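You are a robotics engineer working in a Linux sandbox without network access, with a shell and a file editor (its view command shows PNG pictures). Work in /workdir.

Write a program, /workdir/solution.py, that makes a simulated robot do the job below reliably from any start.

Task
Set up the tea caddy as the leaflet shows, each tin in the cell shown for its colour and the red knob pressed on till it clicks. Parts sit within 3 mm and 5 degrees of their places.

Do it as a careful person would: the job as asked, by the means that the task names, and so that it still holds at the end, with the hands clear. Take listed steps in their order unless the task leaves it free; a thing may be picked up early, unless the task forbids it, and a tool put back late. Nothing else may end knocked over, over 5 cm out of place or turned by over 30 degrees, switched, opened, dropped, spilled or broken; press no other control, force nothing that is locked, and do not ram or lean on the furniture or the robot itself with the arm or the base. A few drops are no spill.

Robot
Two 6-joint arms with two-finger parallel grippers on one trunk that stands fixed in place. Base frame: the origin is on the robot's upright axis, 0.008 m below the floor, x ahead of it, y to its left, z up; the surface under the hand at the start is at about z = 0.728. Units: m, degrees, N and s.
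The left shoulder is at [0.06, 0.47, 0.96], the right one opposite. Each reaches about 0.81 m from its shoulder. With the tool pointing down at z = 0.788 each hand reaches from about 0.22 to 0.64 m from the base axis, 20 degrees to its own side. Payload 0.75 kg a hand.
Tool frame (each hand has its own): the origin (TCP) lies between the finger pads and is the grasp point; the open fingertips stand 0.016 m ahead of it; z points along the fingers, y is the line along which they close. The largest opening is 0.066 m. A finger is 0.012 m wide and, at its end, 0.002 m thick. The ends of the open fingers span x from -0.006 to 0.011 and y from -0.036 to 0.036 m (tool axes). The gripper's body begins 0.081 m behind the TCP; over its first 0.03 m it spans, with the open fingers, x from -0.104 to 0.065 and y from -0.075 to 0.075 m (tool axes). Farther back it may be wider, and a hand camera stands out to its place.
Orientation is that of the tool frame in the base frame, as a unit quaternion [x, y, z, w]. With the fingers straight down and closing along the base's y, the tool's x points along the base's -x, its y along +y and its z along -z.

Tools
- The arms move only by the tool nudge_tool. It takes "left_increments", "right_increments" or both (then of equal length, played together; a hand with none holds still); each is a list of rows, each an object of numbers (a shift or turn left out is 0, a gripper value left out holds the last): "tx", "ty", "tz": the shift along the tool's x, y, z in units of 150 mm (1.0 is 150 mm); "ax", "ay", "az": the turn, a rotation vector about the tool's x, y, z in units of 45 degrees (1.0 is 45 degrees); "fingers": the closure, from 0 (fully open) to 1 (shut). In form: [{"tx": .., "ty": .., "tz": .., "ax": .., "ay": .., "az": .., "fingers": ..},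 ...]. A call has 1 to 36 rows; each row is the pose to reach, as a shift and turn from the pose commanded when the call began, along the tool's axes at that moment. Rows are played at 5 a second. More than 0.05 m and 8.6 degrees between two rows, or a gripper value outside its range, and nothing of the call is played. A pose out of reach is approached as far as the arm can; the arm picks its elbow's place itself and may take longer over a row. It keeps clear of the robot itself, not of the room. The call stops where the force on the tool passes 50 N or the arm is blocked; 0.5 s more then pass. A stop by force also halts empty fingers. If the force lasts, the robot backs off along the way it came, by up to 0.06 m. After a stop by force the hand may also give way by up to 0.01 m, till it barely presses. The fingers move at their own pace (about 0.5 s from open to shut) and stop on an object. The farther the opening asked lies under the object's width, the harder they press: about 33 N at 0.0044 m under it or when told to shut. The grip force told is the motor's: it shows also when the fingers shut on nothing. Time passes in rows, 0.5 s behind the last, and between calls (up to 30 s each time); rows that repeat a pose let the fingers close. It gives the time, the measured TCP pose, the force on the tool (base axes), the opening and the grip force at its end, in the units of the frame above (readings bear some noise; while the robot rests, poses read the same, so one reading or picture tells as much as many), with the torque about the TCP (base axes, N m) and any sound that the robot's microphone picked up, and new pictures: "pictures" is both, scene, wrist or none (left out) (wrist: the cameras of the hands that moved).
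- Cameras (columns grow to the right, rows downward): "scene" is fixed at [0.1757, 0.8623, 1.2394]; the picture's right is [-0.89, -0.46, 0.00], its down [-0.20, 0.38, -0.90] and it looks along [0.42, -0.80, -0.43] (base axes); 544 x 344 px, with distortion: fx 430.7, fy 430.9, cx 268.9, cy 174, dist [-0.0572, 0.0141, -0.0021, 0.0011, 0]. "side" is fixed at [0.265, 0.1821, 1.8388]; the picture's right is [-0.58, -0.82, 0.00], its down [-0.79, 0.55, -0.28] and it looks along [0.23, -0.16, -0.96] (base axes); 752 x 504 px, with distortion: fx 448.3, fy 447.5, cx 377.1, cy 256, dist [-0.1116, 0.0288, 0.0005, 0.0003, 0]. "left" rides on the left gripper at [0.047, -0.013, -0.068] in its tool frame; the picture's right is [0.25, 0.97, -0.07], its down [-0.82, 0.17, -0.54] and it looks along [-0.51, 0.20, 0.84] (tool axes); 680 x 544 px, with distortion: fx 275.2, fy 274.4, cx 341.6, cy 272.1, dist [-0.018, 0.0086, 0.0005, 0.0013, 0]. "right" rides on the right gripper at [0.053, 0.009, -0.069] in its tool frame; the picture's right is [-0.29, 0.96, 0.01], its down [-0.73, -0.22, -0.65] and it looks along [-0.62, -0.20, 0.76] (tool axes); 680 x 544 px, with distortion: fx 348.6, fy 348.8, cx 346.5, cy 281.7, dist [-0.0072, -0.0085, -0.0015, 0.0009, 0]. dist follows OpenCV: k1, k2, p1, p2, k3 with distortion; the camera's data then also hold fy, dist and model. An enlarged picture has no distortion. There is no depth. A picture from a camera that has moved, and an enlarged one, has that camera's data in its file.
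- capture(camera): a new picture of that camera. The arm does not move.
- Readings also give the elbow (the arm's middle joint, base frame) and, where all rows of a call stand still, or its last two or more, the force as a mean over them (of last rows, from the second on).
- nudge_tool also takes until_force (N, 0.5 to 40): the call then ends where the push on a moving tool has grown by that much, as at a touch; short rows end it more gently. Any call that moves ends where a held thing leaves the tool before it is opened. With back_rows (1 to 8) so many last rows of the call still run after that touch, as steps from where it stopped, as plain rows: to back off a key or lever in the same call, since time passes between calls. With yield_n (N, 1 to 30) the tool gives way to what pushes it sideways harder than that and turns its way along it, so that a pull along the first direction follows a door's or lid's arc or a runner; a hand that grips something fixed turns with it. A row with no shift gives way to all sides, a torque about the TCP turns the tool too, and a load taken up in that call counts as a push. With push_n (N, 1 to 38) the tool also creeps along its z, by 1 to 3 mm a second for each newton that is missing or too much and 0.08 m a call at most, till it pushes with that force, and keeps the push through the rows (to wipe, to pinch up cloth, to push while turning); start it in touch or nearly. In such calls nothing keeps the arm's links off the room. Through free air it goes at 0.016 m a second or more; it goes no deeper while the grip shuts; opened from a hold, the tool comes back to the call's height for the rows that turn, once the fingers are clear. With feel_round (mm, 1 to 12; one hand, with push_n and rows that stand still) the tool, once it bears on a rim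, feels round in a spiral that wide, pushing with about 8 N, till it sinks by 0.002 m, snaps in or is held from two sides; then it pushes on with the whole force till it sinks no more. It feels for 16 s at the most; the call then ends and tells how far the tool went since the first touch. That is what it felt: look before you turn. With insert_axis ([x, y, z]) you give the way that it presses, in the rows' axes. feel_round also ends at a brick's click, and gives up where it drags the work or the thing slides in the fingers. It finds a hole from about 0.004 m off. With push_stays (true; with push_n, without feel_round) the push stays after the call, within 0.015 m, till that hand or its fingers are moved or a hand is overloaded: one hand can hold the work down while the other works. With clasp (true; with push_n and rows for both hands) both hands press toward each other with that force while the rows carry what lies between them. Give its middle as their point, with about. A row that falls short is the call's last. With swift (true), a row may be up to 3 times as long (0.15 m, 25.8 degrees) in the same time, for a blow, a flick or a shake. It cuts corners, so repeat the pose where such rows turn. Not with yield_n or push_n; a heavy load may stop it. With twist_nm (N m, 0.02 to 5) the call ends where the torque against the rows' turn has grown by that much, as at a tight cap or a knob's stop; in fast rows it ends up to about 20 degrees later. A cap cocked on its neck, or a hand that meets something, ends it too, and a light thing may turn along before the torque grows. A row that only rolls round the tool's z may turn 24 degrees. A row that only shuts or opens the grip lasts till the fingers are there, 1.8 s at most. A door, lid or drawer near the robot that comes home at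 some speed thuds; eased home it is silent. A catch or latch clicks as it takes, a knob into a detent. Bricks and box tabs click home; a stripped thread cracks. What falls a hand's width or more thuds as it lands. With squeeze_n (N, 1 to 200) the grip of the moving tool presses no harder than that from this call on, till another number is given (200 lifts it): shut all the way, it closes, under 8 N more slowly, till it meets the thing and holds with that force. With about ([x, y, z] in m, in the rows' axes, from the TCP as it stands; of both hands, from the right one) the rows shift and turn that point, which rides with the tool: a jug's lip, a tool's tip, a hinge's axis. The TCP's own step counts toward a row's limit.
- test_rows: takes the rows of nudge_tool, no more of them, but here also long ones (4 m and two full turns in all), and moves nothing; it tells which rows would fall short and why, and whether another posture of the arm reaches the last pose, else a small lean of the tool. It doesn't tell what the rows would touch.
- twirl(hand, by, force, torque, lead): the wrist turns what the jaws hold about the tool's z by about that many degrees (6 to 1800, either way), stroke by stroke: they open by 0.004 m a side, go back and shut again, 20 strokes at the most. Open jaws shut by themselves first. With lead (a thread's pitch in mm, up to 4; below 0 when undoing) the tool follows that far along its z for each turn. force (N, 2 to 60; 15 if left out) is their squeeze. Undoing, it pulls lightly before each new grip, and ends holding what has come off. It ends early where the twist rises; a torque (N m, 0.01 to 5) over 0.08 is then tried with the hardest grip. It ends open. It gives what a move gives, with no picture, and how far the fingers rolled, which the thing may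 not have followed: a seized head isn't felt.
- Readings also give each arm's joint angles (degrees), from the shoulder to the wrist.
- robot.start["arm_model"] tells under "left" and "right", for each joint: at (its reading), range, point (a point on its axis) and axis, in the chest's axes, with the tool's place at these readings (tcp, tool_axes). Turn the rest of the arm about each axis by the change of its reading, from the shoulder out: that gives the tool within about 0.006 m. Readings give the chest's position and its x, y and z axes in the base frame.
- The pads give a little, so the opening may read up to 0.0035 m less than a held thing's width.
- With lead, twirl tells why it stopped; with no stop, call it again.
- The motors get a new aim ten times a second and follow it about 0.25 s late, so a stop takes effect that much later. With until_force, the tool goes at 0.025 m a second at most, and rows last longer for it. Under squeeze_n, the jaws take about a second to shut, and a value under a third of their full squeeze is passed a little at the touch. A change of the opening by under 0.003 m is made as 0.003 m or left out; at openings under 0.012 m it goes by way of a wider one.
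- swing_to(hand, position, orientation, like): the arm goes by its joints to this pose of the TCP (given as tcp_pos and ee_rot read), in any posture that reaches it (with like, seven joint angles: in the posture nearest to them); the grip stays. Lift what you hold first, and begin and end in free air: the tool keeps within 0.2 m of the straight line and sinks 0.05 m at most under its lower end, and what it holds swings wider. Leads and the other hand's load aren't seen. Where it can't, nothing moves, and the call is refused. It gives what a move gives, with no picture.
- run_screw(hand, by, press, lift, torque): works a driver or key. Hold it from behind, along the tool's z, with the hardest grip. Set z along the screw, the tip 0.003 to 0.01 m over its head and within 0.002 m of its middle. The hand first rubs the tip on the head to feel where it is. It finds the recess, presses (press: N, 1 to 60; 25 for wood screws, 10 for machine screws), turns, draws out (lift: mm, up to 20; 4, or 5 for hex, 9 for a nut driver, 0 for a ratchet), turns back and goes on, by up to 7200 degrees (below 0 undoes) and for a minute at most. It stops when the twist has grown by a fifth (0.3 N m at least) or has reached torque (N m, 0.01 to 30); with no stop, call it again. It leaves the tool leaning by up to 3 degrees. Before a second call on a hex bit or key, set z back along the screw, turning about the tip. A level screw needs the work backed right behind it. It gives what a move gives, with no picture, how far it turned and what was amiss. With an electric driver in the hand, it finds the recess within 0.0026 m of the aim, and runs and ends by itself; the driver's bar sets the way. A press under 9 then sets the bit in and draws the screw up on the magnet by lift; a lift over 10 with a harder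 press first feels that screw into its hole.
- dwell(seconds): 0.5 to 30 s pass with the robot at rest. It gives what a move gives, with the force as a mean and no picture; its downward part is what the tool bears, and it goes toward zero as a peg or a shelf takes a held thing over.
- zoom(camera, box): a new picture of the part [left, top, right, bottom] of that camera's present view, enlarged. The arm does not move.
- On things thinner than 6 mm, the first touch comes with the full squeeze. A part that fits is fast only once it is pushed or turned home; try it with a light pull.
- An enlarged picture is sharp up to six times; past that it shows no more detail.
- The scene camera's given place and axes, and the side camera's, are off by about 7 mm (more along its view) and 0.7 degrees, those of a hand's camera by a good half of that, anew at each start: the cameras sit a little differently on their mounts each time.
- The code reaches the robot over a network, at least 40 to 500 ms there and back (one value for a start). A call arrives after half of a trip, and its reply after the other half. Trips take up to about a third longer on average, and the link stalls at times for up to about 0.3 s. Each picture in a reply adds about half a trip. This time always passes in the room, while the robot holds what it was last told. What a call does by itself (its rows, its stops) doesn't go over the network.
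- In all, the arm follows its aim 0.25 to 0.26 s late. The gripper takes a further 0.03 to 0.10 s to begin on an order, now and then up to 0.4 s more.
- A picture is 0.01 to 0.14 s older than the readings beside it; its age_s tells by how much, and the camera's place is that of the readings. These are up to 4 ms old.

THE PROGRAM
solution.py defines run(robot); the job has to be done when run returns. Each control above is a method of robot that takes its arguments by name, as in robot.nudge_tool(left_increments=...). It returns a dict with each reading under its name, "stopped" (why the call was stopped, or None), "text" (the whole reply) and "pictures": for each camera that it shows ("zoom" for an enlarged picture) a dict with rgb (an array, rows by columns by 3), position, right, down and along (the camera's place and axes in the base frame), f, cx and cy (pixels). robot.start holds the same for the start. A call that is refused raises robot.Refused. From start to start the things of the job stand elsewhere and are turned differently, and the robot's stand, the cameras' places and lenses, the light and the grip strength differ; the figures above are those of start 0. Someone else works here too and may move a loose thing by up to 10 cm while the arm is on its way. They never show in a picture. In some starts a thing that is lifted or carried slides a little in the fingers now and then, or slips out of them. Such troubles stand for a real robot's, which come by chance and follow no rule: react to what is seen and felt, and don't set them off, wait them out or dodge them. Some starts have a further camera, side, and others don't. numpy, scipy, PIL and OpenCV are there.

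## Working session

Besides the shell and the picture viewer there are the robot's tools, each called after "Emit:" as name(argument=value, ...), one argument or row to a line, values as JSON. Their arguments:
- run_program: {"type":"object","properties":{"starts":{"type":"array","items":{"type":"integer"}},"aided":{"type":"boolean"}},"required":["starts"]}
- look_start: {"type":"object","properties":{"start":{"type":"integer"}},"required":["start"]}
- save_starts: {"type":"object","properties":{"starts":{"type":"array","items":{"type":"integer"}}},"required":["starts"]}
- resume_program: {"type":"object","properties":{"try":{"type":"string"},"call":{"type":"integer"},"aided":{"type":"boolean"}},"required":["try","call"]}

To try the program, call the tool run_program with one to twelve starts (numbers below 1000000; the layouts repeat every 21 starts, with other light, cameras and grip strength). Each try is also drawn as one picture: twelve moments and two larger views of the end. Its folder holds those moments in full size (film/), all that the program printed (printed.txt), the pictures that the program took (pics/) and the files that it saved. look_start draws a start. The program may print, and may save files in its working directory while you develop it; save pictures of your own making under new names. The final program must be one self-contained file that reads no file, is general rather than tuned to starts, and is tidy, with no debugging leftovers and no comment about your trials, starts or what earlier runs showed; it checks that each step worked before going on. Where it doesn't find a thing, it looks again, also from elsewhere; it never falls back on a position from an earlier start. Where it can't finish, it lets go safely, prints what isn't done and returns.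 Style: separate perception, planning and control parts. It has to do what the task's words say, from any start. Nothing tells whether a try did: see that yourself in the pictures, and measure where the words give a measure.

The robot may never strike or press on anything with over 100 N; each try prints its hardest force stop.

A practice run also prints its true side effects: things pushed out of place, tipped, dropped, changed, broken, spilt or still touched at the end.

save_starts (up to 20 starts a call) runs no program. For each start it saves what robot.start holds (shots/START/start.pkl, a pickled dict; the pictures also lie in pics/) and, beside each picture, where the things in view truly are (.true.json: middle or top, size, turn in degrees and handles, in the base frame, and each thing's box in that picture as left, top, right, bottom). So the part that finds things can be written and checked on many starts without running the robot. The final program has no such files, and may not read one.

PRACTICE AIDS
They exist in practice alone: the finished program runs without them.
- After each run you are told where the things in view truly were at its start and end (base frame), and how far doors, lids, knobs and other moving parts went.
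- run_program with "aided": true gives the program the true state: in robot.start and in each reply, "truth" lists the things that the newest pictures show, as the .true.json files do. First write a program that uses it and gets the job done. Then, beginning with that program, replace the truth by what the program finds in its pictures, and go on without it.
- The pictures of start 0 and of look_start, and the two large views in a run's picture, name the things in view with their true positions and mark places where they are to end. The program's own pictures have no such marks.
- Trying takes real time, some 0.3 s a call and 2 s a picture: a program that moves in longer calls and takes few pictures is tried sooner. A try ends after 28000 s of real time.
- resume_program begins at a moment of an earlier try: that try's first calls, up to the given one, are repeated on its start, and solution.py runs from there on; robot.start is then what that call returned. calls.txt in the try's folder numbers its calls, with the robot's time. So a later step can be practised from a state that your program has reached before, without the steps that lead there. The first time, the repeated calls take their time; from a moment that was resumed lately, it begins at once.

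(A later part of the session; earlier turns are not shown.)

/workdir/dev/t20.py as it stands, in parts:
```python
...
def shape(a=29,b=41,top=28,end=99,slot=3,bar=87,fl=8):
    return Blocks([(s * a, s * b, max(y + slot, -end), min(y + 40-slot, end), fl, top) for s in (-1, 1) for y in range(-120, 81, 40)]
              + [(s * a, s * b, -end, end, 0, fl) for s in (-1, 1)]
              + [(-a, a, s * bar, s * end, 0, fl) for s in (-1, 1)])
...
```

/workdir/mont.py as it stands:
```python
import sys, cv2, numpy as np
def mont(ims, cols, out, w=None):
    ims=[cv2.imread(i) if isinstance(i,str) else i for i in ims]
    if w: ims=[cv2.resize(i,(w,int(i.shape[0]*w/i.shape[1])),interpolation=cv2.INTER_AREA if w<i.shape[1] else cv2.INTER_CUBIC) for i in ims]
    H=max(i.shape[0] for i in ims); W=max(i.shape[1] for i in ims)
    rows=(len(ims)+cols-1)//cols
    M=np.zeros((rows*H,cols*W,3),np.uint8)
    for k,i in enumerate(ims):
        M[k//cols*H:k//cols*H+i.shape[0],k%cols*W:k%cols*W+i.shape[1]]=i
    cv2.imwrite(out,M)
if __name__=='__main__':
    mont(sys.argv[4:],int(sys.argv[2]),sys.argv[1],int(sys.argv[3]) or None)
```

```bash
cd /workdir && sed -n '60,260p' src/e_vision.py
```

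```text
        near = np.flatnonzero(to_centre @ to_centre - np.maximum(directions @ to_centre, 0) ** 2
                              < (body.shape.radius * body.scale) ** 2)
        if len(near):
            local_eye = body.inside(eye)
            t = body.shape.hit(local_eye, body.inside(points[near]) - local_eye)
            closer = t < nearest[near]
            nearest[near[closer]], index[near[closer]] = t[closer], k
    return nearest, index


def over_table(points):
    return (np.abs(points[..., :2] - (0.56, 0)) < (0.39, 0.72)).all(-1)


def meets_table(eye, rays):
    """Which rays end on the table top, and not somewhere in the room."""
    return over_table(eye + rays * (eye[2] - TABLE_GUESS) / np.maximum(-rays[:, 2:], 1e-6))


class Edges:
    """The edge samples of one body that one view should show, and the colour step expected at each."""

    def __init__(self, view, body, scene):
        self.view, self.body = view, body
        eye, R = view.camera.p, body.T[:3, :3]
        samples = np.vstack([body.shape.paint, body.shape.edge_samples(body.inside(eye))])
        points, out = body.outside(samples[:, 0]), samples[:, 2] @ R.T
        pixels = view.project(points)
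        across = np.linalg.norm(np.cross(samples[:, 1] @ R.T, unit(points - eye)), axis=1)
        keep = np.flatnonzero(view.holds(pixels, 4) & (across > 0.3))
        travelled = np.cumsum(np.minimum(np.linalg.norm(np.diff(pixels[keep], axis=0, prepend=0), axis=1), 7)) // 7
        keep = keep[np.diff(travelled, prepend=-1) > 0]
        scene = list(scene) + view.masks
        keep = keep[first_hits(eye, points[keep] + 0.2 * MM * out[keep], scene)[0] > 1]
        samples, points, out = samples[keep], points[keep], out[keep]
        aside = unit(np.cross(samples[:, 1] @ R.T, points - eye))
        aside *= np.where((aside * out).sum(1) < 0, -1, 1)[:, None]
        pixel = np.linalg.norm(points - eye, axis=1, keepdims=True) / view.focal[0]
        behind = first_hits(eye, points + 2.5 * pixel * aside, scene)[1]
        behind[keep < len(body.shape.paint)] = -2
        palette = [b.colour for b in scene] + ["white", "table"]
        self.step = np.array(CHROMA[body.colour]) - np.array([CHROMA[colour] for colour in palette])[behind]
        self.darker = (body.colour in DARK_COLOURS) - np.isin(palette, DARK_COLOURS).astype(int)[behind]
        self.outline = (np.linalg.norm(self.step, axis=1) > 0.1) | (self.darker != 0) | (body.shape is RACK)
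        unforeseen = (np.array([b.shape is TRUNK for b in scene] + [False, True])[behind]
                      & ~meets_table(eye, points - eye))
        shaded = body.shape is KNOB and body.parent is not None
        self.leniency = np.where(unforeseen, 0.5, GLOSS.get(body.shape, 0.15 * shaded))
        if body.shape is TIN and R[2, 2] > 0.7:   # its side mirrors the table, so only its lid counts as outline
            self.outline &= samples[:, 0, 2] > (TIN_HEIGHT - 2) * MM
        self.proof = self.outline & ~unforeseen
        self.local, self.along, self.aside = samples[:, 0], samples[:, 1], aside @ R
        self.weight = np.where(behind == -2, 4, 1)   # a tin's band tells which end is up

    def __len__(self):
        return len(self.local)

    def place(self):
        """Project the samples; `pull` is how a point's movement shifts its edge in the picture."""
        view, R = self.view, self.body.T[:3, :3]
        self.points = self.body.outside(self.local)
        self.pixels = view.project(self.points)
        slopes = np.stack([view.project(self.points + 1e-5 * d) - self.pixels for d in np.eye(3)], -1) / 1e-5
        self.tangent = unit(np.einsum("nij,nj->ni", slopes, self.along @ R.T))
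        self.normal = self.tangent[:, ::-1] * (1, -1)
        self.pull = np.einsum("ni,nij->nj", self.normal, slopes)
        flip = np.where((self.pull * (self.aside @ R.T)).sum(1) < 0, -1, 1)[:, None]
        self.normal, self.pull = self.normal * flip, self.pull * flip

    def candidates(self, reach, count=5):
        """Offsets (px along the normal) and weights of the likeliest picture edges near each sample."""
        offsets = np.arange(-reach - 3, reach + 4)
        line = self.pixels[:, None] + offsets[:, None] * self.normal[:, None]
        profile = np.mean([self.view.colours(line + a * self.tangent[:, None]) for a in (-3, -1.5, 0, 1.5, 3)],
                          axis=0, dtype=np.float32)
        change = profile[:, 4:-2] - profile[:, 2:-4]
        light = change.mean(2)
        slope = np.sqrt(light ** 2 + 2 * ((change - light[..., None]) ** 2).sum(2))
        inner, outer = (profile[:, :-6] + profile[:, 1:-5]) / 2, (profile[:, 6:] + profile[:, 5:-1]) / 2
        contrast = slope / ((inner + outer).mean(2) / 2 + 25)
        expected = self.step[:, None]
        size = np.linalg.norm(expected, axis=2)
        found = chroma(inner) - chroma(outer)
        share = np.clip((found * expected).sum(2) / (size ** 2 + 1e-6), 0.7, 1.2)
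        misfit = np.linalg.norm(found - share[..., None] * expected, axis=2) / (0.16 + 0.12 * size)
        rise = self.darker[:, None] * np.log((outer.max(2) + 6) / (inner.max(2) + 6))
        likeness = np.exp(-misfit ** 2 / 2) * np.where(self.darker[:, None] == 0, 1, np.clip(rise / 0.4, 0, 1))
        weight = contrast ** 2 / (contrast ** 2 + 0.1 ** 2) * np.maximum(likeness, self.leniency[:, None])
        before, after = np.roll(slope, 1, 1), np.roll(slope, -1, 1)
        weight *= (slope >= before) & (slope > after) & self.view.holds(line[:, 3:-3])
        weight[:, [0, -1]] = 0
        where = offsets[3:-3] + np.clip((before - after) / (2 * np.minimum(before + after - 2 * slope, -1e-6)), -1, 1)
        best = np.argsort(-weight, axis=1)[:, :count]
        return np.take_along_axis(where, best, 1), np.take_along_axis(weight, best, 1)


class Fit:
    """Moves the loose frames until the bodies' edges lie on the edges in the views.

    sights are pairs of a view and a body. loose maps a frame to how far it may be off: six spreads
    (shift, turn, in its own axes) or a matrix whose columns are independent twists.
    """

    def __init__(self, sights, scene, loose, rounds=(1.0, 0.35, 0.08)):
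        self.frames = list(loose)
        self.spreads = [np.diag(s) if np.ndim(s) == 1 else s for s in loose.values()]
        self.starts = [f.local.copy() for f in self.frames]
        self.cuts = np.cumsum([0] + [s.shape[1] for s in self.spreads])
        self.state = np.zeros(self.cuts[-1])
        self.covariance = np.eye(len(self.state))
        self.edges = []
        for width in rounds:
            self.edges = [e for e in (Edges(v, b, scene) for v, b in sights) if len(e)]
            if self.edges:
                self._settle(width)

    def _jacobian(self, edges):
        columns = []
        for frame, spread in zip(self.frames, self.spreads):
            sign = int(edges.body.rides_on(frame)) - int(edges.view.camera.rides_on(frame))
            T = frame.T
            moment = np.cross(edges.points - T[:3, 3], edges.pull)
            columns.append(sign * np.c_[edges.pull @ T[:3, :3], moment @ T[:3, :3]] @ spread)
        return np.hstack(columns)

    def _settle(self, width):
        """Softly assign picture edges to samples, ever more narrowly, and solve for the state."""
        parts = []
        for edges in self.edges:
            edges.place()
            J = self._jacobian(edges)
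            blur = np.clip(width * np.linalg.norm(J, axis=1), 1.2, 30)
            parts.append((J, blur, *edges.candidates(int(2.2 * np.percentile(blur, 80)) + 2), edges.outline))
        J, blur, offsets, weights, outline = (np.concatenate(p) for p in zip(*parts))
        start = self.state.copy()
        for narrowing in np.geomspace(1, 0.2, 10):
            sigma = np.maximum(blur * narrowing, 0.8)
            gaps = offsets - (J @ (self.state - start))[:, None]
            belief = weights * np.exp(-0.5 * (gaps / sigma[:, None]) ** 2)
            total = belief.sum(1)
            aim = (belief * offsets).sum(1) / (total + 1e-9)
            trust = total / (total + 0.15) * np.where(outline, 1, 0.6 / sigma) / (2.5 + 0.5 * sigma ** 2)
            information = J.T @ (J * trust[:, None]) + np.eye(len(start))
            self.state = np.linalg.solve(information, J.T @ (trust * (aim + J @ start)))
        self.covariance = np.linalg.inv(information)
        gaps = offsets - (J @ (self.state - start))[:, None]
        matched = ((np.abs(gaps) < 1.6) & (weights > 0.08)).any(1)
        evidence = np.log1p((weights * np.exp(-gaps ** 2 / 2)).sum(1) / 0.15)
        ends = np.cumsum([len(e) for e in self.edges])[:-1]
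        for edges, found, weight in zip(self.edges, np.split(matched, ends), np.split(evidence, ends)):
            edges.matched, edges.evidence = found, weight
        self._write(self.state)

    def _write(self, state):
        for k, frame in enumerate(self.frames):
            frame.local = self.starts[k] @ twist(self.spreads[k] @ state[self.cuts[k]:self.cuts[k + 1]])

    def undo(self):
        self._write(0 * self.state)

    def redo(self):
        self._write(self.state)

    def evidence(self):
        """How well the samples lie on edges, on average."""
        return sum(e.evidence @ e.weight for e in self.edges) / (15 + sum(e.weight.sum() for e in self.edges))

    def support(self, body=None, inner=False):
        """How many outline samples (or inner ones too) found their edge, and their share in the weakest direction."""
        edges = [e for e in self.edges if body is None or e.body.rides_on(body)]
        pulls = unit(np.vstack([e.pull[e.proof | inner] for e in edges] + [np.zeros((0, 3))]))
        found = pulls[np.concatenate([e.matched[e.proof | inner] for e in edges] + [np.zeros(0, bool)])]
        shares = np.linalg.solve(pulls.T @ pulls + 3 * np.eye(3), found.T @ found + 2.4 * np.eye(3))
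        return len(found), float(np.linalg.eigvals(shares).real.min())

    def confidence(self, body):
        """The body's support, by all of its edges where too little of its outline shows."""
        count, share = self.support(body, sum(e.proof.sum() for e in self.edges if e.body.rides_on(body)) < 16)
        return share * (count >= 8)


def spread_about(body, T, spread):
    """The body's twists for spreads that are given about another pose."""
    A = inverse(body.T) @ T
    R = A[:3, :3]
    return np.block([[R, np.cross(A[:3, 3], R.T).T], [0 * R, R]]) * spread
```

```bash
cd /workdir && R=runs/048_start343; ls $R | grep "fit_03[3-9]" | tr '\n' ' '; grep -E "^(33[4-9]|34[0-9]|35[0-9]|36[0-9]) " $R/log.txt | grep " fit " | grep -v find_in_hand | cut -c1-200 | head -40; python3 mont.py v/a.png 3 560 $R/fit_0335.jpg $R/fit_0337.jpg $R/fit_0339.jpg $R/fit_0356.jpg $R/fit_0362.jpg $R/fit_0365.jpg
```

```text
fit_0335.jpg fit_0337.jpg fit_0339.jpg fit_0342.jpg fit_0348.jpg fit_0352.jpg fit_0356.jpg fit_0359.jpg fit_0362.jpg fit_0365.jpg fit_0367.jpg fit_0370.jpg fit_0376.jpg fit_0380.jpg fit_0382.jpg fit_0385.jpg fit_0392.jpg fit_0394.jpg fit_0397.jpg 335 602s   fit trial | long divider 106 0.61 [0.9 0.1 0.5 -0.6 0.1 0.1] | hand  [0.2 -0.0 0.2 -0.0 0.0 0.0]
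335 602s   fit trial | long divider 109 0.80 [6.6 0.0 3.3 -0.5 0.5 0.2] | hand  [0.1 -0.0 0.1 -0.0 0.0 0.0]
337 605s   fit trial | long divider 122 0.80 [0.5 -1.1 0.5 -0.1 0.0 0.0] | hand  [0.1 0.5 0.2 -0.1 0.0 0.0]
339 608s   fit trial | long divider 109 0.62 [0.4 0.5 0.1 0.2 0.0 -0.2] | hand  [0.4 -1.4 0.2 0.2 0.0 -0.1]
339 608s   fit trial | long divider 111 0.62 [3.2 1.6 0.5 0.4 0.1 -0.3] | hand  [0.4 -0.5 0.1 0.1 0.0 -0.0]
342 612s   fit trial | long divider 120 0.80 [0.5 0.1 -0.1 0.0 0.0 -0.1] | hand  [0.4 -0.2 -0.4 0.0 -0.0 -0.0]
348 627s   fit trial | caddy 322 0.93 [0.4 0.1 -0.0 -0.0 -0.0 -0.1] | long divider 63 0.73 [-1.0 -0.1 -2.7 -0.3 2.7 0.0] | hand  [-1.3 -0.4 -0.7 0.0 -0.2 0.3] | hand  [1.1 0.3 0.7 0.0 0.1 -0.2]
352 634s   fit trial | caddy 309 0.95 [-0.3 0.3 0.0 0.0 0.0 -0.1] | long divider 47 0.23 [0.6 0.2 -4.4 0.1 1.5 0.7] | hand  [-0.4 -0.2 0.3 0.0 0.0 0.0] | hand  [0.4 -0.0 0.1 0.1 0.0 0.1]
352 634s   fit trial | caddy 295 0.92 [-0.4 0.4 0.0 0.0 0.0 -0.1] | long divider 56 0.36 [7.7 -0.1 -18.2 1.9 5.5 -0.8] | hand  [-0.3 -0.1 0.3 0.0 0.0 0.0] | hand  [0.4 -0.1 0.1 0.0 0.1 0.1]
352 634s   fit trial | long divider 41 0.26 [1.4 0.3 -4.1 0.1 -0.4 0.8] | hand  [-0.1 0.6 1.3 -0.1 -0.0 -0.0] | hand  [0.4 -1.4 0.1 0.4 0.1 0.1]
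352 634s   fit trial | long divider 89 0.36 [8.2 2.2 -5.7 -0.3 -1.5 3.3] | hand  [-0.3 -0.3 0.9 -0.1 0.0 -0.1] | hand  [0.8 -0.5 -0.1 0.1 0.3 0.2]
352 634s   fit trial | long divider 33 0.21 [-2.1 -1.4 1.6 -1.4 -2.3 -1.7] | hand  [-0.1 -0.1 0.0 0.1 -0.0 -0.0] | hand  [0.1 0.0 0.0 -0.0 0.1 -0.1]
352 634s   fit trial | long divider 51 0.39 [7.3 -0.2 -4.5 -0.2 -4.1 -3.7] | hand  [-0.7 -0.1 0.1 0.0 -0.0 -0.0] | hand  [0.5 0.1 0.4 -0.1 0.2 -0.0]
352 634s   fit trial | long divider 51 0.40 [3.9 0.4 -3.1 -0.4 -0.5 -3.4] | hand  [-0.6 -0.1 0.2 0.0 -0.0 0.0] | hand  [0.5 0.0 0.3 -0.0 0.1 0.0]
352 634s   fit trial | long divider 64 0.38 [0.9 -1.6 -2.7 -1.6 4.8 -1.5] | hand  [-0.4 -0.3 -0.1 0.0 -0.0 0.0] | hand  [0.4 0.4 0.2 -0.1 0.1 -0.0]
352 634s   fit trial | long divider 67 0.52 [0.9 -1.1 -1.3 -1.7 5.7 -1.3] | hand  [-0.4 -0.4 -0.1 0.0 -0.1 -0.0] | hand  [0.4 0.4 0.1 -0.1 0.2 -0.0]
352 634s   fit trial | long divider 47 0.32 [4.8 -1.0 -2.5 -2.9 0.7 -1.9] | hand  [-0.7 -0.0 0.1 0.0 -0.1 0.0] | hand  [0.5 0.1 0.5 -0.0 0.2 -0.0]
352 634s   fit trial | long divider 87 0.35 [-1.3 -0.0 -4.1 -0.2 6.2 -0.0] | hand  [0.0 0.0 -0.1 0.0 0.0 -0.0] | hand  [-0.1 0.1 0.0 -0.1 -0.0 -0.0]
352 634s   fit trial | long divider 90 0.43 [-0.7 0.1 1.9 -0.3 6.1 -0.0] | hand  [-0.0 0.1 -0.4 -0.0 0.0 -0.0] | hand  [-0.3 0.3 0.2 -0.1 -0.1 -0.0]
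352 634s   fit trial | long divider 64 0.59 [-11.1 0.2 1.8 -0.9 -3.5 -0.7] | hand  [0.5 0.7 0.4 -0.0 -0.0 -0.0] | hand  [-0.5 -0.8 -0.1 0.2 -0.1 -0.0]
352 634s   fit trial | long divider 86 0.37 [3.3 -0.0 0.2 -0.2 -5.8 -0.1] | hand  [0.1 0.3 -0.1 -0.0 -0.0 0.0] | hand  [-0.2 -0.1 0.1 0.0 -0.1 -0.0]
352 634s   fit trial | long divider 89 0.34 [3.6 0.1 6.5 -0.2 -5.8 -0.0] | hand  [0.1 0.1 -0.3 0.0 -0.0 -0.0] | hand  [-0.3 0.2 0.1 -0.0 -0.0 -0.0]
352 634s   fit trial | long divider 111 0.34 [1.8 -0.0 10.0 -1.0 0.6 0.6] | hand  [-0.0 0.0 -0.2 -0.0 0.1 -0.0] | hand  [-0.1 0.2 0.1 -0.1 -0.1 0.1]
352 634s   fit trial | long divider 96 0.28 [4.5 -0.3 2.1 -1.0 -9.7 0.7] | hand  [0.1 -0.3 0.1 0.0 0.1 -0.0] | hand  [0.2 0.1 -0.3 -0.1 0.0 0.1]
352 634s   fit trial | long divider 67 0.30 [1.4 -1.1 0.6 -3.6 -3.7 1.5] | hand  [0.1 0.2 0.6 -0.0 0.0 -0.1] | hand  [0.2 -0.6 -0.1 0.1 0.1 0.1]
352 634s   fit trial | long divider 48 0.38 [3.0 -0.3 3.9 0.4 -0.7 -0.6] | hand  [-0.1 -0.1 -0.3 0.0 -0.0 -0.0] | hand  [-0.0 0.4 0.1 -0.1 -0.0 -0.0]
352 634s   fit trial | long divider 84 0.33 [5.9 -1.4 3.0 -3.4 -8.2 2.1] | hand  [0.1 0.7 0.8 -0.0 0.1 0.0] | hand  [-0.0 -1.1 0.1 0.2 -0.1 0.1]
352 634s   fit trial | long divider 60 0.33 [6.8 0.5 -3.1 2.1 2.1 0.8] | hand  [-0.5 0.2 0.2 -0.1 -0.0 0.0] | hand  [0.3 -0.2 0.4 0.1 0.1 0.1]
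352 634s   fit trial | long divider 69 0.36 [6.5 0.6 -4.9 0.7 7.5 0.7] | hand  [-0.3 0.2 0.3 -0.0 0.0 0.0] | hand  [0.3 -0.3 0.2 0.1 0.1 0.0]
352 634s   fit trial | long divider 70 0.35 [1.9 0.2 -2.8 -0.3 2.4 1.5] | hand  [0.1 0.2 0.2 0.0 0.0 -0.0] | hand  [-0.1 -0.3 -0.0 0.1 -0.0 0.0]
352 634s   fit trial | long divider 64 0.32 [2.4 0.5 -7.9 0.7 -3.4 0.9] | hand  [0.1 0.1 0.6 0.0 -0.0 -0.0] | hand  [0.2 -0.5 -0.2 0.1 0.1 0.0]
352 634s   fit trial | long divider 59 0.35 [11.9 0.9 -5.7 0.5 -0.8 1.0] | hand  [-0.3 0.0 0.5 -0.0 -0.0 -0.0] | hand  [0.5 -0.4 0.1 0.1 0.2 0.1]
352 634s   fit trial | long divider 62 0.33 [-0.1 0.2 -4.4 0.4 4.7 1.9] | hand  [0.3 -0.2 0.5 -0.0 0.0 -0.1] | hand  [0.2 -0.3 -0.4 0.1 0.1 0.1]
352 634s   fit trial | long divider 64 0.26 [5.4 0.9 -1.8 -1.0 5.2 2.5] | hand  [-0.4 -0.1 0.3 -0.0 0.0 -0.0] | hand  [0.4 -0.1 0.1 -0.0 0.1 0.1]
352 634s   fit trial | long divider 67 0.27 [5.0 1.0 -6.2 1.4 -0.1 1.6] | hand  [-0.1 0.1 0.5 -0.0 -0.0 0.0] | hand  [0.2 -0.4 0.0 0.1 0.1 0.0]
352 634s   fit trial | long divider 39 0.23 [3.9 -0.1 1.5 -2.3 -0.1 1.6] | hand  [-0.0 0.4 0.4 0.0 -0.0 0.0] | hand  [-0.0 -0.5 0.2 0.1 -0.0 -0.0]
352 634s   fit trial | long divider 55 0.35 [-2.0 0.3 -7.2 0.9 6.4 2.0] | hand  [-0.0 -0.1 0.1 -0.0 0.1 -0.0] | hand  [0.1 0.0 -0.1 -0.0 0.0 0.1]
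352 634s   fit trial | long divider 51 0.34 [-4.4 0.5 -5.1 0.8 5.8 2.1] | hand  [-0.0 -0.3 -0.1 -0.0 0.1 -0.0] | hand  [0.1 0.3 -0.1 -0.1 0.0 0.1]
352 634s   fit trial | long divider 43 0.34 [6.6 0.1 -3.4 0.3 1.9 2.1] | hand  [-0.1 0.0 0.5 -0.0 0.0 -0.0] | hand  [0.3 -0.4 -0.0 0.1 0.1 0.1]
352 634s   fit trial | long divider 35 0.44 [1.9 -0.2 -0.7 -1.5 0.1 1.1] | hand  [0.3 0.2 0.5 0.0 -0.1 0.0] | hand  [-0.0 -0.6 -0.2 0.2 -0.0 -0.1]
```

View /workdir/v/a.png

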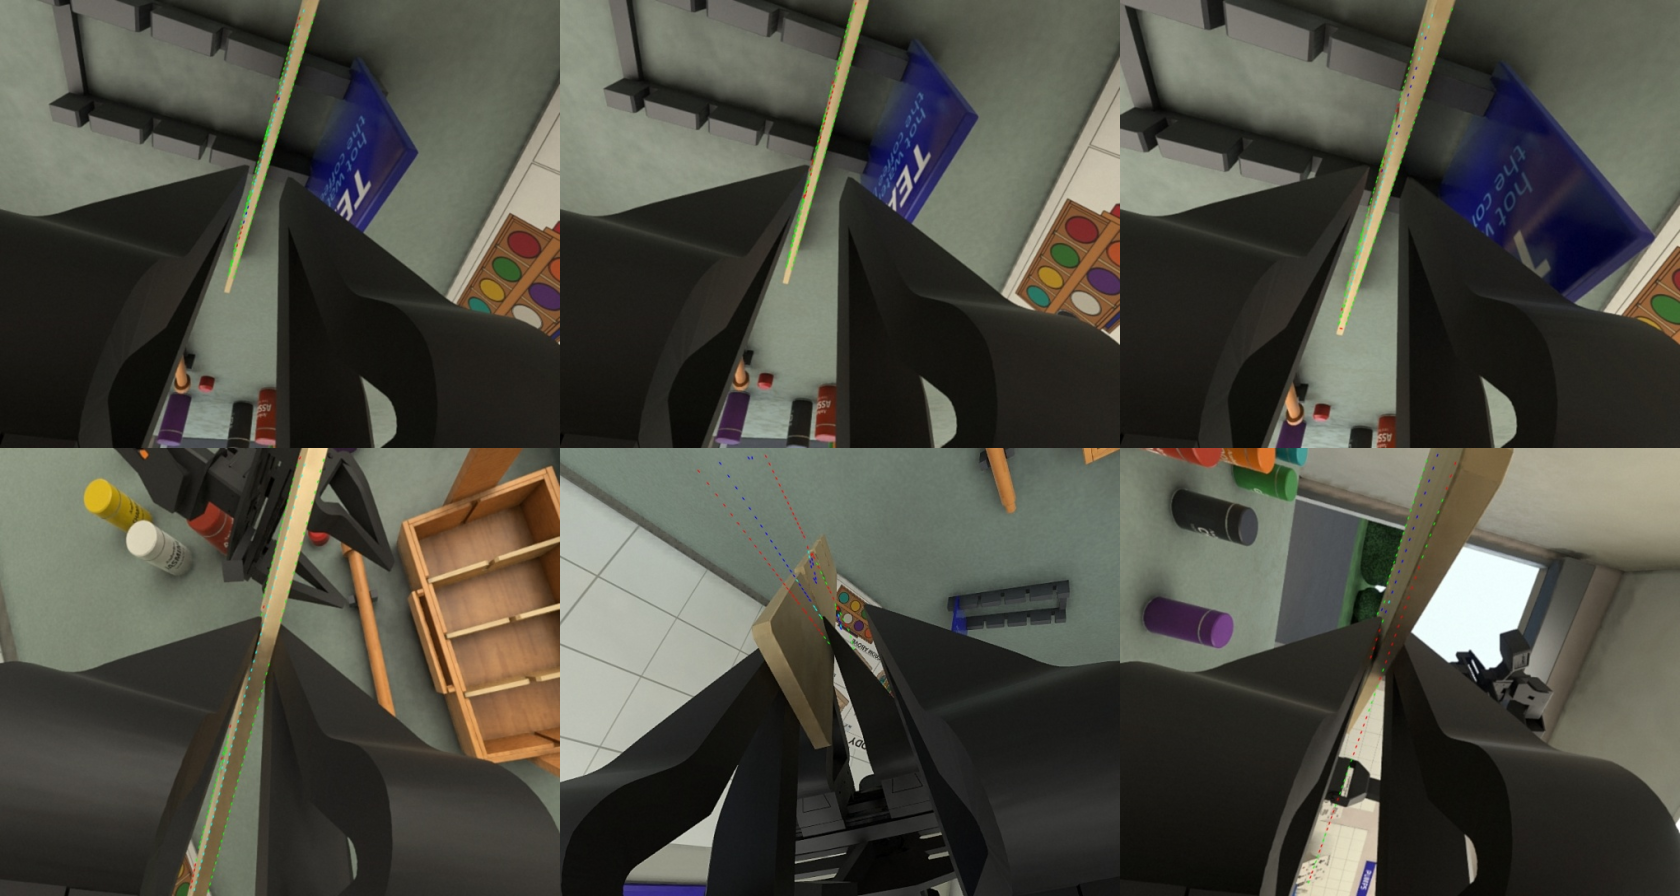

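```bash
cd /workdir && cat > solution.py <<'EOF'
def run(robot):
    for c in ("side", "scene"):
        for t in robot.capture(camera=c).get("truth", []):
            if "card" in t["name"]: print(c, t)
EOF
```

```text
(no output)
```

Emit:
resume_program(
  try="047_start341",
  call=263,
)

```text
start 341: the program ran to its end; ended at 407 s after 2 calls; force stops 0; side effects: none; picture: runs/049_start341/film.png
truly, at the start (base frame, m): tea caddy middle [0.595, 0.037, 0.805], turned -85.0 degrees; short divider middle [0.476, 0.41, 0.756], turned -97.0 degrees; short divider middle [0.516, 0.405, 0.756], turned -97.0 degrees; short divider middle [0.556, 0.396, 0.756], turned -96.0 degrees; long divider middle [0.596, 0.392, 0.756], turned -98.0 degrees; tea menu card middle [0.636, 0.391, 0.792], turned -97.0 degrees; assam tea tin middle [0.576, -0.336, 0.768], turned -106.0 degrees; green tea tin middle [0.69, -0.16, 0.768], turned -83.0 degrees; chamomile tea tin middle [0.703, -0.346, 0.768], turned -98.0 degrees; mint tea tin middle [0.605, -0.151, 0.768], turned -124.0 degrees; rooibos tea tin middle [0.52, -0.19, 0.768], turned -90.0 degrees; berry tea tin middle [0.47, -0.251, 0.768], turned -32.0 degrees; jasmine tea tin middle [0.385, -0.266, 0.768], turned -161.0 degrees; chai tea tin middle [0.542, -0.263, 0.768], turned -109.0 degrees; caddy handle middle [0.432, 0.097, 0.75], turned -2.0 degrees; handle knob middle [0.397, -0.116, 0.736], turned -109.0 degrees
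truly, at the end (base frame, m): tea caddy middle [0.287, 0.025, 0.805], turned -90.0 degrees; short divider middle [0.281, -0.04, 0.756], turned -180.0 degrees; short divider middle [0.281, 0.025, 0.756], turned 0.0 degrees; short divider middle [0.281, 0.09, 0.756], turned 0.0 degrees; long divider middle [0.281, 0.024, 0.756], turned 90.0 degrees; tea menu card middle [0.627, 0.368, 0.79], turned -100.0 degrees; assam tea tin middle [0.576, -0.336, 0.768], turned -106.0 degrees; green tea tin middle [0.69, -0.16, 0.768], turned -83.0 degrees; chamomile tea tin middle [0.703, -0.346, 0.768], turned -98.0 degrees; mint tea tin middle [0.605, -0.151, 0.768], turned -124.0 degrees; rooibos tea tin middle [0.52, -0.19, 0.768], turned -90.0 degrees; berry tea tin middle [0.47, -0.251, 0.768], turned -32.0 degrees; jasmine tea tin middle [0.385, -0.266, 0.768], turned -161.0 degrees; chai tea tin middle [0.542, -0.263, 0.768], turned -109.0 degrees; caddy handle middle [0.432, 0.097, 0.75], turned -2.0 degrees; handle knob middle [0.435, -0.38, 0.736], turned -139.0 degrees
```

```bash
cd /workdir && cp bak/solution_047.py solution.py
```

```text
(no output)
```

```bash
cd /workdir && printf 'def run(robot):\n    robot.capture(camera="left")\n    robot.capture(camera="scene")\n' > solution.py
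```

```text
(no output)
```

Emit:
resume_program(
  try="047_start341",
  call=230,
)

```text
start 341: the program ran to its end; ended at 360 s after 2 calls; force stops 0; side effects: tea long is still touched; picture: runs/050_start341/film.png
truly, at the start (base frame, m): tea caddy middle [0.595, 0.037, 0.805], turned -85.0 degrees; short divider middle [0.476, 0.41, 0.756], turned -97.0 degrees; short divider middle [0.516, 0.405, 0.756], turned -97.0 degrees; short divider middle [0.556, 0.396, 0.756], turned -96.0 degrees; long divider middle [0.596, 0.392, 0.756], turned -98.0 degrees; tea menu card middle [0.636, 0.391, 0.792], turned -97.0 degrees; assam tea tin middle [0.576, -0.336, 0.768], turned -106.0 degrees; green tea tin middle [0.69, -0.16, 0.768], turned -83.0 degrees; chamomile tea tin middle [0.703, -0.346, 0.768], turned -98.0 degrees; mint tea tin middle [0.605, -0.151, 0.768], turned -124.0 degrees; rooibos tea tin middle [0.52, -0.19, 0.768], turned -90.0 degrees; berry tea tin middle [0.47, -0.251, 0.768], turned -32.0 degrees; jasmine tea tin middle [0.385, -0.266, 0.768], turned -161.0 degrees; chai tea tin middle [0.542, -0.263, 0.768], turned -109.0 degrees; caddy handle middle [0.432, 0.097, 0.75], turned -2.0 degrees; handle knob middle [0.397, -0.116, 0.736], turned -109.0 degrees
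truly, at the end (base frame, m): tea caddy middle [0.288, 0.024, 0.805], turned -90.0 degrees; short divider middle [0.282, -0.041, 0.756], turned -180.0 degrees; short divider middle [0.281, 0.024, 0.756], turned 0.0 degrees; short divider middle [0.282, 0.09, 0.756], turned 0.0 degrees; long divider middle [0.594, 0.392, 0.833], turned -98.0 degrees; tea menu card middle [0.627, 0.369, 0.79], turned -100.0 degrees; assam tea tin middle [0.576, -0.336, 0.768], turned -106.0 degrees; green tea tin middle [0.69, -0.16, 0.768], turned -83.0 degrees; chamomile tea tin middle [0.703, -0.346, 0.768], turned -98.0 degrees; mint tea tin middle [0.605, -0.151, 0.768], turned -124.0 degrees; rooibos tea tin middle [0.52, -0.19, 0.768], turned -90.0 degrees; berry tea tin middle [0.47, -0.251, 0.768], turned -32.0 degrees; jasmine tea tin middle [0.385, -0.266, 0.768], turned -161.0 degrees; chai tea tin middle [0.542, -0.263, 0.768], turned -109.0 degrees; caddy handle middle [0.432, 0.097, 0.75], turned -2.0 degrees; handle knob middle [0.435, -0.38, 0.736], turned -139.0 degrees
```

```bash
cd /workdir && cp bak/solution_047.py solution.py; sed -n '1,160p' src/h_planning.py
```

```text
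# =============================================================================
# Planning: grips, viewpoints and routes that keep clear of everything
# =============================================================================

class Obstacles:
    def __init__(self, bodies, floor):
        self.bodies, self.floor = bodies, floor
        self.skins = [body.outside(body.shape.skin) for body in bodies]
        self.lo, self.hi = (np.reshape([f(skin, axis=0) for skin in self.skins], (-1, 3)) for f in (np.min, np.max))

    def gap(self, bodies, most):
        """The least distance between the bodies and the obstacles, counted up to `most`."""
        for body in bodies:
            skin = body.outside(body.shape.skin)
            lo, hi = skin.min(0) - most, skin.max(0) + most
            most = min(most, skin[:, 2].min() - self.floor)
            for k in np.flatnonzero(np.all((self.lo < hi) & (self.hi > lo), axis=1)):
                mine = skin[np.all((skin > self.lo[k] - most) & (skin < self.hi[k] + most), axis=1)]
                theirs = self.skins[k][np.all((self.skins[k] > lo) & (self.skins[k] < hi), axis=1)]
                most = min(self.bodies[k].distance(mine).min(initial=most), body.distance(theirs).min(initial=most))
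                if most < -2 * MM:
                    return float(most)
        return float(most)


def pinch(point, azimuth, lean):
    """The tool's pose when it pinches a point from above, leaning along the azimuth."""
    R = turn(Z * azimuth * DEG) @ turn(Y * (180 - lean) * DEG)
    return pose(R, point - R @ PINCH)


def spun(T, count=24):
    return [T @ pose(turn(Z * 2 * np.pi * k / count)) for k in range(count)]


class Station:
    """Where a part is taken or left: its equally good poses, the hand's way out, and the fingers' opening."""

    def __init__(self, poses, way_out, width, ignore=(), crowd=()):
        self.poses, self.way_out, self.width, self.ignore, self.crowd = poses, way_out, width, ignore, crowd


class Planner:
    def __init__(self, world, arms):
        self.world, self.arms = world, arms
        self.variety, self.dice = 0, np.random.default_rng(0)

    def whim(self):
        """A random extra cost, so that a choice that has failed repeatedly isn't made again."""
        return self.variety * self.dice.random()

    def obstacles(self, arm=None, ignore=(), crowd=()):
        """All things but those in this arm's hand."""
        bodies = [b for b in self.world.known if b not in ignore and not (arm and b.rides_on(arm.tool))]
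        return Obstacles([*bodies, *crowd, self.world.trunk], self.world.table)

    def other_arm(self, arm):
        return Obstacles([body for other in self.arms if other is not arm for body in other.bodies], 0)

    @staticmethod
    def ghost(arm, T, width=None):
        return Limb(arm.chain, arm.chain.readings_for(T), arm.width if width is None else width)

    def _best_stand(self, arm, grip, station, obstacles, bound):
        """The cheapest of a station's poses for this grip, if one costs less than the bound."""
        options, most = [], 1 + 0.06 * self.variety
        for T in station.poses:
            strain = arm.chain.strain(T @ grip)
            if strain <= most:
                strain = max(strain, arm.chain.strain(shift(station.way_out) @ T @ grip))
            if strain <= most:
                options.append((0.5 * strain ** 2 + 0.03 * abs(arm.chain.solve(T @ grip)[5])
                                + 0.3 * (1 + (T @ grip)[2, 2]), T))
        best = None
        for cost, T in sorted(options, key=lambda option: option[0]):
            if cost >= bound:
                break
            gap = 10 * MM
            for share in (0, 0.4, 1):
                gap = obstacles.gap(self.ghost(arm, shift(share * station.way_out) @ T @ grip, station.width).outer,
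                                    gap)
                total = cost + ((10 * MM - gap) / (6 * MM)) ** 3 if gap > -2 * MM else np.inf
                if total >= bound:
                    break
            else:
                bound, best = total, T
        return bound, best

    def choose(self, arm, part, grips, stations, bound=20.0):
        """The best of the (cost, grip) pairs: its whole cost, the grip and the part's pose at each station."""
        obstacles, best = [self.obstacles(None, (part, *station.ignore), station.crowd) for station in stations], None
        for others in obstacles:
            others.floor = np.clip(part.bottom, others.floor - 5 * MM, others.floor)   # the table's height at the part
        for cost, grip in sorted(((cost + self.whim(), grip) for cost, grip in grips), key=lambda option: option[0]):
            poses = []
            while cost < bound and len(poses) < len(stations):
                more, T = self._best_stand(arm, grip, stations[len(poses)], obstacles[len(poses)], bound - cost)
                cost = np.inf if T is None else cost + more
                poses.append(T)
            if cost < bound:
                bound, best = cost, (cost, grip, poses)
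        return best

    def _waypoints(self, chain, corners):
        """Joint readings, a row apart, along straight lines in joint space."""
        path = [corners[0]]
        for a, b in zip(corners, corners[1:]):
            poses = [chain.forward(q) for q in np.linspace(a, b, 7)]
            steps = np.array([difference(A, B) for A, B in zip(poses, poses[1:])])
            rows = max(6 * np.linalg.norm(steps[:, :3], axis=1).max() / 0.03,
                       6 * np.linalg.norm(steps[:, 3:], axis=1).max() / (6.5 * DEG), np.abs(b - a).max() / (8 * DEG))
            path += list(np.linspace(a, b, int(np.ceil(rows - 0.01)) + 1)[1:])
        return path

    def route(self, arm, goal, width=None):
        """A path to the goal: straight if that is free, else raised and drawn in toward the shoulder."""
        chain, obstacles, other = arm.chain, self.obstacles(arm), self.other_arm(arm)
        ghost = Limb(chain, arm.q, max(arm.width, width or 0))
        load = [b.copy_at(b.local, ghost.tool) for b in self.world.known if b.parent is arm.tool]

        def gap(q):
            ghost.q = q
            ghost.place()
            return obstacles.gap(load + ghost.outer, other.gap(load + ghost.outer, 50 * MM) / 2)

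        def lifted(q, rise, draw):
            T = shift(rise * Z) @ chain.forward(q)
            w = chain.wrist(T)
            out = min(max(norm(w[:2]) - draw, min(norm(w[:2]), 0.3)), np.sqrt(max(REACH ** 2 - w[2] ** 2, 0.04)))
            q = chain.solve(shift((out / norm(w[:2]) - 1) * w * (1, 1, 0)) @ T)
            return np.clip(q, chain.limits[:, 0] + 4 * DEG, chain.limits[:, 1] - 4 * DEG)

        start, end, floor = arm.q, chain.readings_for(goal), self.world.floor
        rising = bool(self.world.missing) and min(arm.tool.p[2], goal[2, 3]) < floor + 40 * MM
        obstacles.floor = self.world.table if rising else floor
        ends = [(chain.forward(q)[:3, 3], gap(q) - 2 * MM) for q in (start, end)]
        if ends[1][1] < -3 * MM:
            return None
        top = max(p[2] for p, _ in ends)
        legs = [(start, ends[0][0], 0.4), (start, ends[0][0], 1), (end, ends[1][0], 1), (end, ends[1][0], 0.4)]
        ways = [[lifted(q, share * max(top + rise - p[2], 0), draw * (share == 1)) for q, p, share in legs]
                for draw in (0, 0.12) for rise in (-0.12, -0.06, 0, 0.04, 0.08, 0.13, 0.2) if top + rise > floor]
        best, most, least = None, -np.inf, min(5 * MM, *(g for _, g in ends))
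        for corners in ways if rising else [[], *ways]:
            path, spare = self._waypoints(chain, [start, *corners, end]), 0
            for q in path[1:-1]:
                found = gap(q)
                need = min(22 * MM, *(g + 0.15 * norm(ghost.tool.p - p) for p, g in ends))
                spare = min(spare, found - need)
                if spare <= most or found < least:
                    break
            else:
                best, most = path[1:] or path, spare
                if spare == 0:
                    break
        return best

    def ways_apart(self, arm):
```

```bash
cd /workdir && cat > solution.py <<'EOF'
import numpy as np
def run(robot):
    print(robot.start["left_tcp_pos"], robot.start["left_ee_rot"], robot.start["left_force"], robot.start["left_gripper_width"])
    robot.capture(camera="left")
    for c in ("scene", "right", "side"):
        p = robot.capture(camera=c)["pictures"][c]
        d = np.array([0.62, 0.39, 0.81]) - p["position"]; z = d @ p["along"]
        u, v = p["cx"] + p["f"] * (d @ p["right"]) / z, p["cy"] + p["f"] * (d @ p["down"]) / z
        r = p["f"] * 0.14 / z; H, W = p["rgb"].shape[:2]
        try: robot.zoom(camera=c, box=[int(max(u - 1.3*r, 0)), int(max(v - r, 0)), int(min(u + 1.3*r, W)), int(min(v + r, H))])
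        except Exception as e: print(c, e)
EOF
cp solution.py dev/peek.py
```

```text
(no output)
```

Emit:
resume_program(
  try="047_start341",
  call=229,
)

```text
start 341: the program ran to its end; ended at 358 s after 7 calls; force stops 0; side effects: tea long is still touched; picture: runs/051_start341/film.png
truly, at the start (base frame, m): tea caddy middle [0.595, 0.037, 0.805], turned -85.0 degrees; short divider middle [0.476, 0.41, 0.756], turned -97.0 degrees; short divider middle [0.516, 0.405, 0.756], turned -97.0 degrees; short divider middle [0.556, 0.396, 0.756], turned -96.0 degrees; long divider middle [0.596, 0.392, 0.756], turned -98.0 degrees; tea menu card middle [0.636, 0.391, 0.792], turned -97.0 degrees; assam tea tin middle [0.576, -0.336, 0.768], turned -106.0 degrees; green tea tin middle [0.69, -0.16, 0.768], turned -83.0 degrees; chamomile tea tin middle [0.703, -0.346, 0.768], turned -98.0 degrees; mint tea tin middle [0.605, -0.151, 0.768], turned -124.0 degrees; rooibos tea tin middle [0.52, -0.19, 0.768], turned -90.0 degrees; berry tea tin middle [0.47, -0.251, 0.768], turned -32.0 degrees; jasmine tea tin middle [0.385, -0.266, 0.768], turned -161.0 degrees; chai tea tin middle [0.542, -0.263, 0.768], turned -109.0 degrees; caddy handle middle [0.432, 0.097, 0.75], turned -2.0 degrees; handle knob middle [0.397, -0.116, 0.736], turned -109.0 degrees
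truly, at the end (base frame, m): tea caddy middle [0.288, 0.024, 0.805], turned -90.0 degrees; short divider middle [0.282, -0.041, 0.756], turned -180.0 degrees; short divider middle [0.281, 0.024, 0.756], turned 0.0 degrees; short divider middle [0.282, 0.09, 0.756], turned 0.0 degrees; long divider middle [0.596, 0.393, 0.756], turned -98.0 degrees; tea menu card middle [0.638, 0.39, 0.792], turned -98.0 degrees; assam tea tin middle [0.576, -0.336, 0.768], turned -106.0 degrees; green tea tin middle [0.69, -0.16, 0.768], turned -83.0 degrees; chamomile tea tin middle [0.703, -0.346, 0.768], turned -98.0 degrees; mint tea tin middle [0.605, -0.151, 0.768], turned -124.0 degrees; rooibos tea tin middle [0.52, -0.19, 0.768], turned -90.0 degrees; berry tea tin middle [0.47, -0.251, 0.768], turned -32.0 degrees; jasmine tea tin middle [0.385, -0.266, 0.768], turned -161.0 degrees; chai tea tin middle [0.542, -0.263, 0.768], turned -109.0 degrees; caddy handle middle [0.432, 0.097, 0.75], turned -2.0 degrees; handle knob middle [0.435, -0.38, 0.736], turned -139.0 degrees
[0.6021, 0.4127, 0.7829] [-0.644, 0.761, 0.076, -0.036] [1.1, -0.4, 0.8] 0.0042
```

```bash
cd /workdir && cp bak/solution_047.py solution.py; ls runs/051_start341/pics; python3 mont.py v/a.png 2 700 $(ls runs/051_start341/pics/*zoom.png) $(ls runs/051_start341/pics/*left.png | tail -1); sed -n '305,345p' src/h_planning.py; grep -n "GRIPPER\|HAND_\|def outer\|outer" src/c_parts.py src/d_kinematics.py
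```

```text
264_left.json
264_left.png
265_scene.json
265_scene.png
266_zoom.json
266_zoom.png
267_right.json
267_right.png
268_zoom.json
268_zoom.png
269_side.json
269_side.png
270_zoom.json
270_zoom.png
    x = end * (LENGTH + POST / 2) * MM * caddy.scale
    return [((lean / 35) ** 2 + 0.3 * (azimuth % 180 == 0),
             pinch(np.array([x, 0, 118 * MM * caddy.scale]), azimuth, lean))
            for azimuth in (0, 90, 180, 270) for lean in range(-70, 71, 7)]


def grips_on(part):
    """The ways to hold a part, as pairs of a cost and the tool's pose in the part's frame."""
    top = part.shape.vertices[:, 2].max() * part.scale
    if part.shape in (TIN, KNOB):
        depth = (18 if part.shape is TIN else 11) * MM
        if part.upright:
            outermost = [(6.5, pinch((top - 0.7 * depth) * Z - np.sign(lean) * thickness_of(part) / 6 * X, 0, lean))
                         for lean in (-91, -84, -70, -63, 63, 70, 84, 91)]
            return [((lean / 35) ** 2, pinch((top - depth) * Z, 0, lean)) for lean in range(-84, 85, 7)] + outermost
        return [(abs(lean) / 90, pinch(np.interp(abs(lean), (70, 110), (top - depth, depth)) * Z, 0, lean))
                for lean in range(-175, 180, 10)]
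    places = {SHORT: [(19, 14, 0.5), (30, 14, 0.75), (40, 14, 1)], CARD: [(0, 14, 0), (25, 14, 0.6)],
              LONG: [(19, 14, 0.5), (30, 14, 0.75), (19, 9, 1.2), (85, 14, 6)]}[part.shape]
    return [(cost + (lean / 30) ** 2 + 0.2 * (x * np.cos(azimuth * DEG) < 0),
             pinch(np.array([x * MM, 0, top - depth * MM]), azimuth, lean))
            for aside, depth, cost in places for x in sorted({-aside, aside})
            for azimuth in (0, 180) for lean in range(-56, 57, 8)]


def bottom_grips(plate):
    return [(cost + 1, plate.flipped(pose()) @ grip) for cost, grip in grips_on(plate)]


def edge_grips(plate, farthest=56):
    """Grips across the height of a divider that lies flat on either face, up to so many mm from its middle."""
    places = [x for x in (24, 42, 56, 90, 120) if x <= min(farthest, plate.shape.vertices[:, 0].max() / MM)]
    return [(x / 40 + (lean / 30) ** 2,
             pose(turn(face * X * np.pi / 2), (plate.shape.centre + end * x * MM * X) * plate.scale)
             @ pinch(np.zeros(3), azimuth, lean))
            for x, end, face, azimuth, lean in itertools.product(places, (-1, 1), (-1, 1), (0, 180), range(-48, 49, 8))]


def grasp_pose(part, grip):
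    """The tool's pose for this grip. A plate that leans in its slot is taken upright, or it would wedge there."""
    T, lean = part.T @ grip @ shift(PINCH), np.arcsin(np.clip(part.T[2, 1], -1, 1))
src/d_kinematics.py:97:        self.outer = [self.tool, *self.fingers, self.links[1]]
```

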